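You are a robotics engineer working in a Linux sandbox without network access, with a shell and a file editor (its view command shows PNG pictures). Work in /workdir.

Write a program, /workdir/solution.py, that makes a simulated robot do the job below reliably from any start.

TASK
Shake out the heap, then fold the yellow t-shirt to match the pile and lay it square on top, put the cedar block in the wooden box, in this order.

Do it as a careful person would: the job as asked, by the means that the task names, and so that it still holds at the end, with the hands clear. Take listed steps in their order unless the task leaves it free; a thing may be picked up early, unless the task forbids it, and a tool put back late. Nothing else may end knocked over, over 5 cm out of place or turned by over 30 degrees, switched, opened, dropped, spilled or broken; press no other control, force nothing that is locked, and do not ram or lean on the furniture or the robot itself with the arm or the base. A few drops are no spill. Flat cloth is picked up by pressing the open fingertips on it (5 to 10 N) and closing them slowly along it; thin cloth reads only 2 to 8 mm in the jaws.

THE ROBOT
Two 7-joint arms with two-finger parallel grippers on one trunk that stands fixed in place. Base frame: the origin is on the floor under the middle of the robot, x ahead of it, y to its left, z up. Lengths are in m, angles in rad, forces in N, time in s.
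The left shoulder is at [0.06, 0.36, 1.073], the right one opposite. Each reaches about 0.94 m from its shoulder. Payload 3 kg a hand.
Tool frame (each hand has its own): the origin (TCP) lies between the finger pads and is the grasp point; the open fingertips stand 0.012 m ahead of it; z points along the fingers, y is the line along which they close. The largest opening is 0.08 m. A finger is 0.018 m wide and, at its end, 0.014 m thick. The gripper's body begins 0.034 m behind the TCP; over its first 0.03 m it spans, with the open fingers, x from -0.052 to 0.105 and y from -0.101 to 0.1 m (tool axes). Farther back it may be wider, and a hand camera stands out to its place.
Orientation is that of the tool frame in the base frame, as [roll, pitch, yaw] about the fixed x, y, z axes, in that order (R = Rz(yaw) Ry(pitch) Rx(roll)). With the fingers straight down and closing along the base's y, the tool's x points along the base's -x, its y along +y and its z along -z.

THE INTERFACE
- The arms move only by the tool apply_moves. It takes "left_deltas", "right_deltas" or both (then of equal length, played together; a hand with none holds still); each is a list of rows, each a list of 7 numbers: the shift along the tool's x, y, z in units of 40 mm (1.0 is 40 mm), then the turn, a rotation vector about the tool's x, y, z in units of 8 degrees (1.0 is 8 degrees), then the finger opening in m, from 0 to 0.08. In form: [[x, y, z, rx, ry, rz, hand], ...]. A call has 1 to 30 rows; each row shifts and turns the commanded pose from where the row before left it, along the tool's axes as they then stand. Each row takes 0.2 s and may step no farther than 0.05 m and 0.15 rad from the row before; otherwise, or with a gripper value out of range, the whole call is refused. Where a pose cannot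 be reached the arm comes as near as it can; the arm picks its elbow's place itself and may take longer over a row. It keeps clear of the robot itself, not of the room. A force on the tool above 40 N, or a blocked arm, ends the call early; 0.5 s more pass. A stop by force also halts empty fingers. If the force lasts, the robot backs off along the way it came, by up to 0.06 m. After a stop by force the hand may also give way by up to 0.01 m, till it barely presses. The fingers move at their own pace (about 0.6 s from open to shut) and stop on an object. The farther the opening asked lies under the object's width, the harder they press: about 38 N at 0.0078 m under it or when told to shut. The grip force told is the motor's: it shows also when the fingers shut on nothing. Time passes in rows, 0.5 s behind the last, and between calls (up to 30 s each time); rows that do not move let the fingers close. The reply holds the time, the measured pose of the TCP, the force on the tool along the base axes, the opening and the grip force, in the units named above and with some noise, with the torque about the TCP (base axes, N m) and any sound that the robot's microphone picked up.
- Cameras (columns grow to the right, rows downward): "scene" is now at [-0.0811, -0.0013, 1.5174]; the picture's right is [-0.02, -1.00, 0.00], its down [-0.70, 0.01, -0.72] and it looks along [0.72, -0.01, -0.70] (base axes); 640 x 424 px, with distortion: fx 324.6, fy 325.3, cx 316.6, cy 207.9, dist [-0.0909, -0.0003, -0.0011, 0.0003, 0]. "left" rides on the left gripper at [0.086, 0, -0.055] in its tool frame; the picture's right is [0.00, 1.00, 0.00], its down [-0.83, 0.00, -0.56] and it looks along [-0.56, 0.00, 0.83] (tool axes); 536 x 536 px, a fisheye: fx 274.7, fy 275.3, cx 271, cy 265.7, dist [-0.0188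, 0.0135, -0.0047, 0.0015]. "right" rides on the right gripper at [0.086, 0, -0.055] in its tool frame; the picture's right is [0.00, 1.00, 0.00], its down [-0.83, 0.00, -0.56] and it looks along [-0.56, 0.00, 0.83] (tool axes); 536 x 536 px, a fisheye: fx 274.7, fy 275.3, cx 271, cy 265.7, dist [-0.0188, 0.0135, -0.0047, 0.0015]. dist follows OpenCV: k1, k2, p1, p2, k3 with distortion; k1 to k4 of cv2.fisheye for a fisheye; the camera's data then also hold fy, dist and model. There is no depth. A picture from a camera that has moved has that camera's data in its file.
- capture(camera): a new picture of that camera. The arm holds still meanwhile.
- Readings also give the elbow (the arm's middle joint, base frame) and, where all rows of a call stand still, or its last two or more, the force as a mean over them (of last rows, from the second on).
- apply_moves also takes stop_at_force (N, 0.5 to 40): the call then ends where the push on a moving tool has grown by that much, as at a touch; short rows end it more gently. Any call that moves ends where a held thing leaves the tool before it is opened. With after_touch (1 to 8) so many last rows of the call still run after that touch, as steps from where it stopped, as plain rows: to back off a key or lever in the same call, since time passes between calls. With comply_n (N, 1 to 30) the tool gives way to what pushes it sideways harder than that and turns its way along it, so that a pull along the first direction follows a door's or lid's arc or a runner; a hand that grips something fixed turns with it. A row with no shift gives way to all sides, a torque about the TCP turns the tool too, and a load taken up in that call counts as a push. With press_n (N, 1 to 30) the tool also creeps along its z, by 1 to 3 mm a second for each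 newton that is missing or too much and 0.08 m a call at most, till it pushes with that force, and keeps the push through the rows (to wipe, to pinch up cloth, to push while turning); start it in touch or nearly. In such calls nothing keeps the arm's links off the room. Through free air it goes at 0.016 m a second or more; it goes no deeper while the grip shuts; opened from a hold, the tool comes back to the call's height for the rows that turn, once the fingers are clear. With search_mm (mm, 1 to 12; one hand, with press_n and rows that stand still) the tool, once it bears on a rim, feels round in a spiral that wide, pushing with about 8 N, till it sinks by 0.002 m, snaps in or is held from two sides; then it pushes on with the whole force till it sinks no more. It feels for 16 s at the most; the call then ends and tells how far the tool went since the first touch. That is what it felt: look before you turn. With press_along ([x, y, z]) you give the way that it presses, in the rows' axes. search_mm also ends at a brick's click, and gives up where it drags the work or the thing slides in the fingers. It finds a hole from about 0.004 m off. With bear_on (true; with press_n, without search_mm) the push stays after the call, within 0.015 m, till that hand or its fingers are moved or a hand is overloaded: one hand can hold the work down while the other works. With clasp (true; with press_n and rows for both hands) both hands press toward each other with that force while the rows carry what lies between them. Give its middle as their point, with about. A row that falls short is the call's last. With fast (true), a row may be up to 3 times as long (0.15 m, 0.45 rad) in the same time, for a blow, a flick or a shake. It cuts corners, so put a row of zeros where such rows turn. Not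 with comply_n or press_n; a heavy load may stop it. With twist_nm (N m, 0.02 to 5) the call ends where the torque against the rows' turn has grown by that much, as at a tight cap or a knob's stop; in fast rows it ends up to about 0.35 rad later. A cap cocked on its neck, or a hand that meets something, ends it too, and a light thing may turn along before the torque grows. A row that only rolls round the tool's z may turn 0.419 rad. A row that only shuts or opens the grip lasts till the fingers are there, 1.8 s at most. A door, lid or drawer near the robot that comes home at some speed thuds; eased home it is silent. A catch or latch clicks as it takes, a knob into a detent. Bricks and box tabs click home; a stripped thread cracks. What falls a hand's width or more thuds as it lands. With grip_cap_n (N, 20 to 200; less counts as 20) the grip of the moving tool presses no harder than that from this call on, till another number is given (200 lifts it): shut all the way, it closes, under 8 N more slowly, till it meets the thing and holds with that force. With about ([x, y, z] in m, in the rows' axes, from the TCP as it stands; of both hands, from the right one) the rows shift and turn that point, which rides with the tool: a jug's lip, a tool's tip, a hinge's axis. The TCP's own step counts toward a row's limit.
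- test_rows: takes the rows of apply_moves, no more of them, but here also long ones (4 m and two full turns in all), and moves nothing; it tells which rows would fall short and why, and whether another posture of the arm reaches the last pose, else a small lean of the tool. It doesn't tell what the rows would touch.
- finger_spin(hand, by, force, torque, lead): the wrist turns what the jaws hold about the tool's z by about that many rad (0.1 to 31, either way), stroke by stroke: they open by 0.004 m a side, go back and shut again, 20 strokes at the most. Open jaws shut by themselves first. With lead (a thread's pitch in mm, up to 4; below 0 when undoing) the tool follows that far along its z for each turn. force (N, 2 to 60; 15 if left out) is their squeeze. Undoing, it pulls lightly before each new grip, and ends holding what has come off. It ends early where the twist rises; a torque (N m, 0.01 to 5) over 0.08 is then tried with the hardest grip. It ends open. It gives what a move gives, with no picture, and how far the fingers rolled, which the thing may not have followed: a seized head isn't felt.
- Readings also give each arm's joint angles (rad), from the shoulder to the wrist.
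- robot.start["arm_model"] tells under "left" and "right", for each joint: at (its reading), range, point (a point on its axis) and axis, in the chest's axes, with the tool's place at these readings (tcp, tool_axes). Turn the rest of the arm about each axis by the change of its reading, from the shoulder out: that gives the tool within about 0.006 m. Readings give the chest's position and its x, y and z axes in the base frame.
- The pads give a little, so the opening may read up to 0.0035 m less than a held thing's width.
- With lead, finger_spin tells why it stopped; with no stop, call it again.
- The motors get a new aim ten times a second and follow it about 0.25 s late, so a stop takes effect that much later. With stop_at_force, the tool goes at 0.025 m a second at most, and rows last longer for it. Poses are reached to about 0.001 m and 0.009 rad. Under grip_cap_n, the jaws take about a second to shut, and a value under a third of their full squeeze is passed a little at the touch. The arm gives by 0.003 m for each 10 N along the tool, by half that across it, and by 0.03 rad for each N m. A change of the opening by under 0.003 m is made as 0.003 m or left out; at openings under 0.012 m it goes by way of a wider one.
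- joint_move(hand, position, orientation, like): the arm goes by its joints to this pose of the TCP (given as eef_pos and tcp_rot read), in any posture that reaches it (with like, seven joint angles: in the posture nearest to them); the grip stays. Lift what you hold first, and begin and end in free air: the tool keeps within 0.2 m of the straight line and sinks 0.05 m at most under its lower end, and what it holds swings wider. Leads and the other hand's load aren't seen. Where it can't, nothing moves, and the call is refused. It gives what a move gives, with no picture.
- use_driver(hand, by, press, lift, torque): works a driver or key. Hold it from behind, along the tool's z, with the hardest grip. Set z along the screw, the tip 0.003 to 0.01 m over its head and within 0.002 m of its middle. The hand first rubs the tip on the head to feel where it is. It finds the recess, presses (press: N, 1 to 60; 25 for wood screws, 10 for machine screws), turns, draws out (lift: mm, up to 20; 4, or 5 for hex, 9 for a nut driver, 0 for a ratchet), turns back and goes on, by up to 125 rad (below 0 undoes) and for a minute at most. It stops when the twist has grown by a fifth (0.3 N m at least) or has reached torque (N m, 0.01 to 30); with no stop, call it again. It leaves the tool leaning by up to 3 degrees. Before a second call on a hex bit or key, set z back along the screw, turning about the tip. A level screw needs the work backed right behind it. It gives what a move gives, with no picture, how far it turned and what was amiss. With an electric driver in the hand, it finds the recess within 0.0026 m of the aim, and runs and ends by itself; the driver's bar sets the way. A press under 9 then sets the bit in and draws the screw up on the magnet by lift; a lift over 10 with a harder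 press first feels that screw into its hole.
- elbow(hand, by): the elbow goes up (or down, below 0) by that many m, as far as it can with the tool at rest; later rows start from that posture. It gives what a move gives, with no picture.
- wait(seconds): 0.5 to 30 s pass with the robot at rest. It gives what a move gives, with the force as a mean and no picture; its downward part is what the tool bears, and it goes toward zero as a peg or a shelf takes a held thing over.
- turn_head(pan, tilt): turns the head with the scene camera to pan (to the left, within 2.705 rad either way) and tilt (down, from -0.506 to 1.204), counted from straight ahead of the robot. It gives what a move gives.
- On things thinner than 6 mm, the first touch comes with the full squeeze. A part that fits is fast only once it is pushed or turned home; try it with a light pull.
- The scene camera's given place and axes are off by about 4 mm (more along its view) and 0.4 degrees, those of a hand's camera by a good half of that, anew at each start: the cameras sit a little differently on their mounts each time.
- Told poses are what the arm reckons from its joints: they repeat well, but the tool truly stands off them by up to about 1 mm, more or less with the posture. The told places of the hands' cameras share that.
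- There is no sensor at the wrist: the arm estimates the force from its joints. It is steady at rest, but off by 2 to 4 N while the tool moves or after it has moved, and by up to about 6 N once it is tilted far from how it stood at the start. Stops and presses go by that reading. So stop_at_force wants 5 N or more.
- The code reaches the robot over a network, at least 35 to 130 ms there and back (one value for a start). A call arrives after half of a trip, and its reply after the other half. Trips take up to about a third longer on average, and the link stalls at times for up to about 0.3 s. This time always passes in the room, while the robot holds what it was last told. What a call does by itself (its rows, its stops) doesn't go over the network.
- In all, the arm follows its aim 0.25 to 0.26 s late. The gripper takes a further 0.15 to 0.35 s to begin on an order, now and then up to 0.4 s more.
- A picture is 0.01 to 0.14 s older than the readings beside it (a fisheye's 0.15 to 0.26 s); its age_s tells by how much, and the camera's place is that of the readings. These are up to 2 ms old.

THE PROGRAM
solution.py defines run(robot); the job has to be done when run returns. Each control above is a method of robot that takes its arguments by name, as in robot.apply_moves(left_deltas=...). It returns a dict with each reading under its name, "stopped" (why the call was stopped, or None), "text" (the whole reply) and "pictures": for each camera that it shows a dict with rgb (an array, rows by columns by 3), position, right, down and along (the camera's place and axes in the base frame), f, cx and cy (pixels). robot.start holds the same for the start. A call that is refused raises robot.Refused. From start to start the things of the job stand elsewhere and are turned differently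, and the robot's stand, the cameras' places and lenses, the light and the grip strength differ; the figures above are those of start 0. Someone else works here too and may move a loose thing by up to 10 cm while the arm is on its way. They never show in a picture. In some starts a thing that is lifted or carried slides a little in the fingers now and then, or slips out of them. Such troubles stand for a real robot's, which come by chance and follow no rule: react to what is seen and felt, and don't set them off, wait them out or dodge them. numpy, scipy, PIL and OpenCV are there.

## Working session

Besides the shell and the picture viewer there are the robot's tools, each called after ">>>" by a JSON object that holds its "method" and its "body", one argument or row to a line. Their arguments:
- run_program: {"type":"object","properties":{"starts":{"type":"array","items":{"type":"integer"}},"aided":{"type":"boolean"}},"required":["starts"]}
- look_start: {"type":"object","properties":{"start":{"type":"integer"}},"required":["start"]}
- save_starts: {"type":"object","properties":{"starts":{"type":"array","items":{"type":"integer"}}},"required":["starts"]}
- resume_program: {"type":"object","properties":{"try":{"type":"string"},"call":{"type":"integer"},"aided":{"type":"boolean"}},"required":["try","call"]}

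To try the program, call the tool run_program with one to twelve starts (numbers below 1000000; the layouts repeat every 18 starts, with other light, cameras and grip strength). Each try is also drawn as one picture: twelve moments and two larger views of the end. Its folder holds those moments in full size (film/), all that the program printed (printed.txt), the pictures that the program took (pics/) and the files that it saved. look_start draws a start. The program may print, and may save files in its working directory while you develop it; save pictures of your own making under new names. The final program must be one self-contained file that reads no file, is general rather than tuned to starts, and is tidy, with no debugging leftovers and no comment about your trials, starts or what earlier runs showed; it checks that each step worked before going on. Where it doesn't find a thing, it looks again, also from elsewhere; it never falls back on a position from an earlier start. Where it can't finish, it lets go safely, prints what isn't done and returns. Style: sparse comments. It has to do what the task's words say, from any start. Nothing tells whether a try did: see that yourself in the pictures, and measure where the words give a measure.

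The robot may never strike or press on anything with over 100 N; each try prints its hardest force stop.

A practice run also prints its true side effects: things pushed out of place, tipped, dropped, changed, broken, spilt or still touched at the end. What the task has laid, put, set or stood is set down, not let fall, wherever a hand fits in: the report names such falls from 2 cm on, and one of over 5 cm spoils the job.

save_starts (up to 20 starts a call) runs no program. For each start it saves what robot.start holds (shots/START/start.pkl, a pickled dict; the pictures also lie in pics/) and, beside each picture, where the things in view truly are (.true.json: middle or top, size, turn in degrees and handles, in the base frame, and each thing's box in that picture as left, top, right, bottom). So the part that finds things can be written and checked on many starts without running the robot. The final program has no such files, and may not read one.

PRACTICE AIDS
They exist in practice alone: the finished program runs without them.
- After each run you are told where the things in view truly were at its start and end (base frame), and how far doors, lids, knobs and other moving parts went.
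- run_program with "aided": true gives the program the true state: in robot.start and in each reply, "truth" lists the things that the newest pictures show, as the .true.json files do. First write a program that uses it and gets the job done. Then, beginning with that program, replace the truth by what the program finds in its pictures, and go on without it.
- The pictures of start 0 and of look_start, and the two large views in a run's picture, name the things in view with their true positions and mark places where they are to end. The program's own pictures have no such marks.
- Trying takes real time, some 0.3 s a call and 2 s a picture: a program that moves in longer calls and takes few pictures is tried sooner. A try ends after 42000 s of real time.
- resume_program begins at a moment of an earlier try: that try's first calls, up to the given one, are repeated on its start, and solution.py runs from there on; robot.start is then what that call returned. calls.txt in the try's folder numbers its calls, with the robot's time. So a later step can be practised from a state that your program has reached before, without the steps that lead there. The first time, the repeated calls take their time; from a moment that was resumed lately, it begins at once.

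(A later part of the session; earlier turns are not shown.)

View /workdir/pics/m1.png

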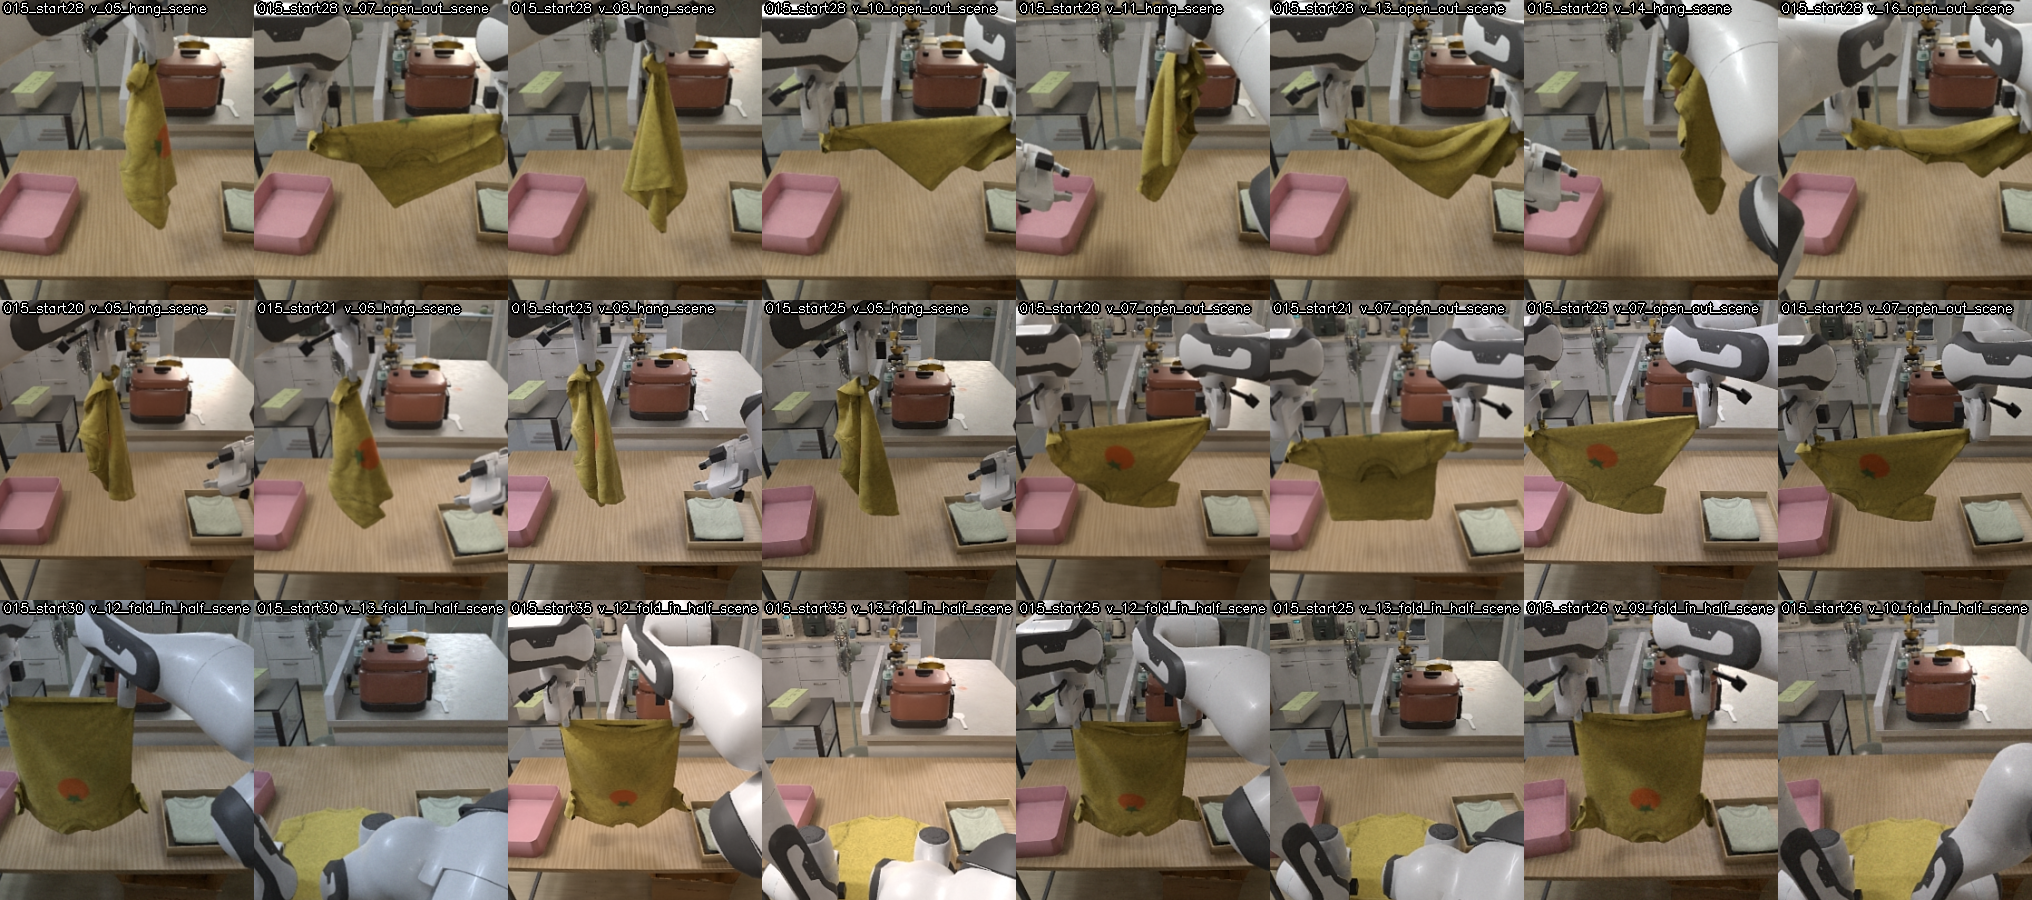

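```bash
cd /workdir; ls; ls dev; wc -l dev/*.py solution.py; cat dev/mk.sh
```

```text
__pycache__
dev
pics
runs
shots
solution.py
start0
an.py
base.py
colors.py
common.py
dbg.py
e1.py
e2.py
e3.py
ex.py
ik.py
job.py
lay.py
lib.py
mk.sh
mock.py
mock2.py
mock3.py
mock4.py
mont.py
p1.py
p2.py
p3.py
p4.py
p5.py
sight.py
t1.py
t2.py
t_mask.py
top.py
    11 dev/an.py
   202 dev/base.py
    15 dev/colors.py
    52 dev/common.py
    33 dev/dbg.py
    20 dev/e1.py
    89 dev/e2.py
    45 dev/e3.py
    27 dev/ex.py
    23 dev/ik.py
   423 dev/job.py
     6 dev/lay.py
    13 dev/lib.py
    67 dev/mock.py
    10 dev/mock2.py
    10 dev/mock3.py
    58 dev/mock4.py
    16 dev/mont.py
   278 dev/p1.py
    83 dev/p2.py
    62 dev/p3.py
    41 dev/p4.py
    24 dev/p5.py
   196 dev/sight.py
    11 dev/t1.py
    19 dev/t2.py
    14 dev/t_mask.py
    20 dev/top.py
   854 solution.py
  2722 total
#!/bin/bash
cd /workdir; cat dev/base.py dev/dbg.py dev/sight.py dev/job.py "$@" > solution.py; python3 -m py_compile solution.py
```

```bash
cd /workdir; cat dev/base.py dev/dbg.py
```

```text
from collections import namedtuple

import cv2
import numpy as np
from scipy import ndimage, optimize
from scipy.spatial.transform import Rotation

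HANDS = ("left", "right")
SIDE = {"left": 1, "right": -1}
OTHER = {"left": "right", "right": "left"}
SHOULDER = {"left": np.array([0.06, 0.36, 1.073]), "right": np.array([0.06, -0.36, 1.073])}
DOWN = np.diag([-1.0, 1.0, -1.0])
UP = np.array([0.0, 0.0, 1.0])
UPRIGHT = np.zeros(2)


def vec(*a):
    return np.array(a, float)


def unit(v):
    return np.asarray(v, float) / max(np.linalg.norm(v), 1e-9)


def heading(v):
    return float(np.degrees(np.arctan2(v[1], v[0])))


def toward(degrees):
    return vec(np.cos(np.radians(degrees)), np.sin(np.radians(degrees)))


def wrap(degrees):
    return (degrees + 180.0) % 360.0 - 180.0


def tool(yaw, lean):
    """Fingers down and turned by yaw, then tipped toward lean (x, y), by its length in degrees."""
    tip = Rotation.from_rotvec(np.radians(vec(lean[1], -lean[0], 0.0)))
    return (tip * Rotation.from_euler("z", yaw, degrees=True)).as_matrix() @ DOWN


def stretch(hand, point, lean):
    """Distance from the shoulder to the wrist."""
    z, d = tool(0.0, lean)[:, 2], point - SHOULDER[hand]
    return np.hypot(d @ z - 0.207, np.linalg.norm(d - (d @ z) * z) - 0.088)


def within_reach(hand, point, lean):
    """Tips the fingers outward as far as needed, and failing that draws the point in."""
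    out = unit((point - SHOULDER[hand])[:2])
    options = [lean + out * extra for extra in np.arange(0.0, max(70.0 - lean @ out, 1.0), 0.5)]
    for option in options:
        if stretch(hand, point, option) <= 0.70:
            return point, option
    best = min(options, key=lambda option: stretch(hand, point, option))
    return point - vec(1, 0, 0) * 1.3 * max(stretch(hand, point, best) - 0.708, 0.0), best


def wrist_room(hand, point, yaw):
    """Degrees left to the nearer stop of the last joint."""
    turn = SIDE[hand] * (yaw - heading(point - SHOULDER[hand]))
    return min(turn + 208.0, 118.0 - turn)


Pose = namedtuple("Pose", "at yaw lean jaw", defaults=(None,) * 4)


class View:
    """A picture with its camera."""

    def __init__(self, picture, wood=0.0):
        self.rgb = np.ascontiguousarray(picture["rgb"], np.uint8)
        log = np.log(cv2.GaussianBlur(self.rgb.astype(np.float32), (0, 0), 0.8) + 4.0)
        self.tint, self.wood = np.diff(log, axis=-1), wood
        self.pos = np.array(picture["position"], float)
        self.axes = np.array([picture[k] for k in ("right", "down", "along")], float)
        self.f = vec(picture["f"], picture.get("fy", picture["f"]))
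        self.c = vec(picture["cx"], picture["cy"])
        self.dist = np.array(picture.get("dist", [0] * 5), float)
        self.fisheye = picture.get("model") == "fisheye"

    def project(self, points):
        q = (np.asarray(points, float) - self.pos) @ self.axes.T
        x, y, z, d = q[..., 0], q[..., 1], q[..., 2], self.dist
        if self.fisheye:
            r = np.hypot(x, y) + 1e-12
            t = np.arctan2(r, z)
            s = t * (1 + d[0] * t**2 + d[1] * t**4 + d[2] * t**6 + d[3] * t**8) / r
            u, v, seen = x * s, y * s, t < 1.25
        else:
            x, y = x / np.maximum(z, 1e-6), y / np.maximum(z, 1e-6)
            r2 = np.minimum(x * x + y * y, 9.0)
            s = 1 + d[0] * r2 + d[1] * r2**2 + d[4] * r2**3
            u = x * s + 2 * d[2] * x * y + d[3] * (r2 + 2 * x * x)
            v = y * s + d[2] * (r2 + 2 * y * y) + 2 * d[3] * x * y
            seen = r2 < 2.6
        return np.where(seen[..., None], np.stack([u, v], -1) * self.f + self.c, -1e4)

    def sees(self, points):
        px = self.project(points)
        inside = ((px >= 1) & (px <= vec(*self.rgb.shape[1::-1]) - 2)).all(-1)
        if self.fisheye:
            u, v = np.moveaxis((px - self.c) / self.f, -1, 0)
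            inside &= (np.hypot(u, v) < 1.05) & (v < 0.22)
        return inside

    def sample(self, points, image=None):
        px = self.project(points).astype(np.float32)
        return cv2.remap(self.rgb if image is None else image, px[..., 0], px[..., 1], cv2.INTER_LINEAR)


class Arms:
    """Moves in the base frame on top of the robot's row interface."""

    def __init__(self, robot):
        self.robot = robot
        self.state = dict(robot.start)
        self.aim = {h: self.measured(h, 0.08 if self.width(h) > 0.07 else 0.0) for h in HANDS}

    def pos(self, hand):
        return np.array(self.state[hand + "_eef_pos"], float)

    def axes(self, hand):
        return Rotation.from_euler("xyz", self.state[hand + "_tcp_rot"]).as_matrix()

    def width(self, hand):
        return self.state[hand + "_gripper_width"]

    def force(self, hand):
        return np.array(self.state[hand + "_wrist_force"], float)

    def measured(self, hand, jaw):
        axes = self.axes(hand)
        lean = unit(axes[:2, 2]) * np.degrees(np.arccos(np.clip(-axes[2, 2], -1, 1)))
        middle = heading(self.pos(hand) - SHOULDER[hand]) - 45.0 * SIDE[hand]
        yaw = heading((tool(0.0, lean) @ DOWN).T @ -axes[:, 0])
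        return Pose(self.pos(hand), middle + wrap(yaw - middle), lean, jaw)

    def call(self, name, **args):
        self.state = {**self.state, **getattr(self.robot, name)(**args)}
        return self.state

    def plan(self, legs, step, turn):
        hands = [h for h in HANDS if any(h in leg for leg in legs)]
        now = {h: self.aim[h]._replace(at=self.pos(h)) for h in hands}
        path = []
        for leg in legs:
            goal = {h: Pose(*(a if b is None else b for a, b in zip(now[h], leg.get(h, Pose())))) for h in hands}
            count = max([leg.get("rows", 1)] + [np.linalg.norm(goal[h].at - now[h].at) / leg.get("step", step) for h in hands]
                        + [np.hypot(goal[h].yaw - now[h].yaw, np.linalg.norm(goal[h].lean - now[h].lean)) / turn for h in hands])
            count = int(np.ceil(count - 1e-6))
            for k in range(1, count + 1):
                path.append({h: Pose(*(a + (b - a) * k / count for a, b in zip(now[h][:3], goal[h][:3])), goal[h].jaw)
                             for h in hands})
            now = goal
        return path

    def rows(self, path, longest, widest):
        """Rows for each hand, and for each row the index of the pose that it heads for."""
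        now = {h: (self.pos(h), self.axes(h)) for h in path[0]}
        rows, index = {h: [] for h in now}, []
        for i, poses in enumerate(path):
            moves = {}
            for h, pose in poses.items():
                at, lean = within_reach(h, pose.at, pose.lean)
                moves[h] = at - now[h][0], Rotation.from_matrix(now[h][1].T @ tool(pose.yaw, lean)).as_rotvec()
            parts = int(np.ceil(max(max(np.linalg.norm(s) / longest, np.linalg.norm(t) / widest) for s, t in moves.values())))
            parts = max(parts, 1)
            for _ in range(parts):
                index.append(i)
                for h, (shift, turn) in moves.items():
                    at, axes = now[h]
                    row = (*(axes.T @ shift / parts / 0.04), *(np.degrees(turn) / parts / 8), poses[h].jaw)
                    rows[h].append([float(v) for v in row])
                    now[h] = at + shift / parts, axes @ Rotation.from_rotvec(turn / parts).as_matrix()
        return rows, index

    def go(self, *legs, step=0.045, **options):
        """Straight legs, each {hand: Pose}, where None keeps a value. Returns why the move stopped, if it did."""
        scale = 3 if options.get("fast") else 1
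        path = self.plan(legs, step, 7.5 * scale)
        for _ in range(8):
            rows, index = self.rows(path, 0.0495 * scale, 0.148 * scale)
            count = int(np.ceil(len(index) / np.ceil(len(index) / 30)))
            last = index[count - 1]
            self.call("apply_moves", **{h + "_deltas": r[:count] for h, r in rows.items()}, **options)
            if self.state["stopped"]:
                self.aim.update({h: self.measured(h, pose.jaw) for h, pose in path[last].items()})
                return self.state["stopped"]
            off = [max(np.linalg.norm(within_reach(h, p.at, p.lean)[0] - self.pos(h)) for h, p in poses.items())
                   for poses in path[:last + 1]]
            if off[last] > 0.02 and "press_n" not in options:
                last = int(np.argmin(off))
            elif count < len(index) and index[count] == last:
                last -= 1
            if last >= 0:
                self.aim.update(path[last])
            path = path[last + 1:]
            if not path:
                return None
        return "out of reach"


import time, builtins, json, os
T0 = time.time()
np.set_printoptions(precision=3, suppress=True, linewidth=200)


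def print(*a, **k):
    with open("log.txt", "a") as f:
        builtins.print(*a, file=f)


def say(arms, tag=""):
    s = arms.state
    print(tag, "real=%.0f" % (time.time() - T0), "t=%.1f" % s["time_s"], *["%s p=%s w=%.4f F=%s" % (h[0], np.round(arms.pos(h), 3).tolist(), arms.width(h), np.round(arms.force(h), 1).tolist()) for h in HANDS], "stop=", s["stopped"], flush=True)


def truth(arms, name="yellow t-shirt"):
    for t in arms.state.get("truth", {}).get("things", []) if isinstance(arms.state.get("truth"), dict) else arms.state.get("truth", []):
        if t["name"] == name and "centre" in t:
            return t


def keep(arms, c):
    import inspect
    arms.shots = getattr(arms, "shots", 0) + 1
    names = [f.function for f in inspect.stack()[2:5]]
    tag = "v_%02d_%s_%s" % (arms.shots, next(n for n in names if n not in ("overlook", "<dictcomp>", "<listcomp>")), c)
    p = arms.state["pictures"][c]
    cv2.imwrite(tag + ".png", np.asarray(p["rgb"])[:, :, ::-1])
    json.dump({**{k: (np.asarray(x).tolist() if k != "model" else x) for k, x in p.items() if k != "rgb"}, "wood": np.asarray(arms.wood.get(c, 0.0)).tolist()}, open(tag + ".json", "w"))
    t = truth(arms)
    print("  #", tag, "t=%.1f" % arms.state["time_s"], {k: t[k] for k in t if k != "name"} if t else "", flush=True)
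```

```bash
cd /workdir; cat dev/sight.py
```

```text
def grid(xs, ys, cell):
    return np.stack(np.meshgrid(np.arange(*xs, cell), np.arange(*ys, cell), indexing="ij"), -1)


def raised(xy, z):
    return np.concatenate([xy, np.full(np.shape(xy)[:-1] + (1,), z)], -1)


def around(centre, radius):
    return (centre[0] - radius, centre[0] + radius), (centre[1] - radius, centre[1] + radius)


def largest(mask, most=np.inf):
    labels, count = ndimage.label(mask)
    sizes = np.bincount(labels.ravel())
    sizes[0], sizes[sizes > most] = 0, 0
    return (labels == np.argmax(sizes)) & sizes.any()


# Colours, by their tint relative to that of the table top.
def yellow(a, b):
    return (b < -0.22) & (a > -0.14)


def orange(a, b):
    return (a < -0.3) & (b < -0.1)


def shirt(a, b):
    return yellow(a, b) | orange(a, b)


def green(a, b):
    return (a > 0.085) & (b > 0.02) & (b < 0.3)


def pink(a, b):
    return (a < -0.02) & (b - a > 0.25) & (b > 0.12)


def cedar(a, b):
    return (a < -0.14) & (b < 0.08) & (b > -0.38)


class Plan:
    """A picture seen from straight above, on a level plane."""

    def __init__(self, view, xs, ys, z, cell=0.002):
        self.cell, self.origin, self.xy = cell, vec(xs[0], ys[0]), grid(xs, ys, cell)
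        points = raised(self.xy, z)
        self.light = np.log(view.sample(points).astype(np.float32).mean(-1) + 4.0)
        self.tint = view.sample(points, view.tint) - view.wood
        self.seen = view.sees(points)

    def mask(self, colour, most=np.inf):
        mask = ndimage.binary_opening(colour(*np.moveaxis(self.tint, -1, 0)) & self.seen)
        return ndimage.binary_fill_holes(largest(mask, most / self.cell**2))

    def at(self, image, points):
        index = (np.asarray(points, float) - self.origin) / self.cell
        return ndimage.map_coordinates(image.astype(np.float32), np.moveaxis(index, -1, 0), order=1)

    def area(self, mask):
        return mask.sum() * self.cell**2


def table_height(views, xs, ys):
    """The level at which two pictures agree best."""
    def agreement(z, cell):
        a, b = (Plan(view, xs, ys, z, cell) for view in views)
        both = ndimage.binary_erosion(a.seen & b.seen, iterations=4)
        u, v = (np.tanh((p.light - cv2.GaussianBlur(p.light, (0, 0), 3)) / 0.02)[both] for p in (a, b))
        return u @ v / (np.linalg.norm(u) * np.linalg.norm(v) + 1e-9)

    z = max(np.arange(0.6, 0.9, 0.003), key=lambda z: agreement(z, 0.004))
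    return max(np.arange(z - 0.004, z + 0.004, 0.001), key=lambda z: agreement(z, 0.002))


def table_edge(view, z, ys):
    """The x of the near edge: the strongest step that runs all along the table."""
    plan = Plan(view, (0.4, 0.8), ys, z)
    image = np.dstack([plan.light, 2 * plan.tint])
    step = np.linalg.norm(ndimage.uniform_filter1d(image[4:] - image[:-4], 15, axis=1), axis=-1)
    return plan.xy[2 + np.argmax(np.percentile(step, 35, axis=1)), 0, 0]


def frame(angle):
    return np.array([toward(angle), toward(angle + 90)])


class Patch:
    """The rectangle round some points: its middle, the turn of its axes and its size along them."""

    def __init__(self, points, angle=None):
        def extent(angle):
            return np.percentile(points @ frame(angle).T, [1.5, 98.5], axis=0)

        if angle is None:
            angle = min(np.arange(-45.0, 45.0, 0.5), key=lambda a: np.prod(np.diff(extent(a), axis=0)))
        low, high = extent(angle)
        self.points, self.angle, self.axes = points, angle, frame(angle)
        self.middle, self.size = (low + high) / 2 @ self.axes, (high - low) / 0.97

    def point(self, ahead, left):
        return self.middle + vec(ahead, left) @ self.axes

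    def local(self, points):
        return (points - self.middle) @ self.axes.T


def find_patch(view, colour, xs, ys, z, areas):
    """The largest patch of that colour, if it is seen whole."""
    plan = Plan(view, xs, ys, z)
    mask = plan.mask(colour, areas[1])
    cut = (ndimage.binary_dilation(mask) & ~plan.seen).any()
    return Patch(plan.xy[mask]) if plan.area(mask) > areas[0] and not cut else None


def pile_top(views, pile, table):
    """Two pictures agree on the outline half a shirt's thickness under the top."""
    def overlap(z):
        a, b = (Plan(view, *around(pile.middle, 0.2), z, 0.003).mask(green) for view in views)
        return (a & b).sum() / max((a | b).sum(), 1)

    return max(table + np.arange(0.01, 0.12, 0.002), key=overlap) + 0.011


def find_box(view, pile, z):
    """The rim shows as four thin light lines round the pile."""
    plan = Plan(view, *around(pile.middle, 0.32), z)
    reach, along = np.arange(0.0, 0.14, 0.001), np.linspace(-0.09, 0.09, 30)

    def wall(angle, k):
        out, side = frame(angle + 90 * k)
        offsets = pile.size[k % 2] / 2 + reach - 0.004
        line = pile.middle + offsets[:, None, None] * out + along[:, None] * side
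        inner, rim, outer = (plan.at(plan.light, line + d * out) for d in (-0.006, 0.0, 0.006))
        ridge = np.median(2 * rim - inner - outer - abs(inner - outer) / 2, axis=1)
        return ridge.max(), offsets[np.argmax(ridge)]

    walls = {a: np.array([wall(a, k) for k in range(4)]) for a in pile.angle + np.arange(-10.0, 10.1, 1.0)}
    angle = max(walls, key=lambda a: walls[a][:, 0].sum())
    far, left, near, right = walls[angle][:, 1]
    return Patch(pile.middle + grid((-near, far), (-right, left), 0.002).reshape(-1, 2) @ frame(angle), angle)


def find_cuff(plan, mask):
    """The squarest sleeve end on the outline: score, middle of its edge and heading into the cloth."""
    depth = ndimage.distance_transform_edt(mask) - ndimage.distance_transform_edt(~mask)
    side = np.clip(depth * plan.cell / 0.004, -1, 1) * plan.seen
    rim = plan.xy[mask & ~ndimage.binary_erosion(mask)]
    best = (-1.0, None, None)
    for half in (0.038, 0.042, 0.046):
        def border(margin):
            front = [(-margin, w) for w in np.linspace(-half - margin, half + margin, 11)]
            return np.array(front + [(d, s * (half + margin)) for d in (0.008, 0.016, 0.024) for s in (-1, 1)])

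        for angle in np.arange(-180.0, 180.0, 4.0):
            inside, outside = (plan.at(side, rim[:, None] + border(m) @ frame(angle)).mean(1) for m in (-0.005, 0.005))
            score = (inside - outside) / 2
            if len(score) and score.max() > best[0]:
                best = (score.max(), rim[np.argmax(score)], angle)
    return best


def hanging_body(views, top, floor):
    """The points below top that all the pictures show as yellow."""
    xy = grid(*around(top, 0.16), 0.005)
    points = np.stack([raised(xy, z) for z in np.arange(floor, top[2] - 0.05, 0.005)])
    body = np.ones(points.shape[:3], bool)
    for view in views:
        mask = ndimage.binary_opening(yellow(*np.moveaxis(view.tint - view.wood, -1, 0)))
        body[body] = view.sees(points[body])
        u, v = np.round(view.project(points[body])).astype(int).T
        body[body] = mask[v, u]
    return points[largest(body)]


def hanging_tip(body, way):
    """A place to hold, on the low tip that lies farthest along way."""
    low = body[body[:, 2] < np.percentile(body[:, 2], 0.2) + 0.04]
    tip = low[np.argmax(low[:, :2] @ way * 0.5 - low[:, 2])]
    near = body[(np.linalg.norm(body[:, :2] - tip[:2], axis=1) < 0.03) & (abs(body[:, 2] - tip[2]) < 0.03)]
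    return vec(*near[:, :2].mean(0), near[:, 2].min() + 0.032)


def curtain(view, top):
    """How far the shirt hangs below top, its width near the bottom and the area of print that shows."""
    yz = grid((top[1] - 0.3, top[1] + 0.3), (top[2] - 0.55, top[2] + 0.02), 0.004)
    a, b = np.moveaxis(view.sample(np.roll(raised(yz, top[0]), 1, -1), view.tint) - view.wood, -1, 0)
    cloth = ndimage.binary_fill_holes(largest(ndimage.binary_opening(yellow(a, b))))
    widths = cloth.sum(0) * 0.004
    low = int(np.argmax(widths > 0.02))
    return top[2] - yz[0, low, 1], widths[min(low + 14, len(widths) - 1)], (cloth & orange(a, b)).sum() * 0.004**2
```

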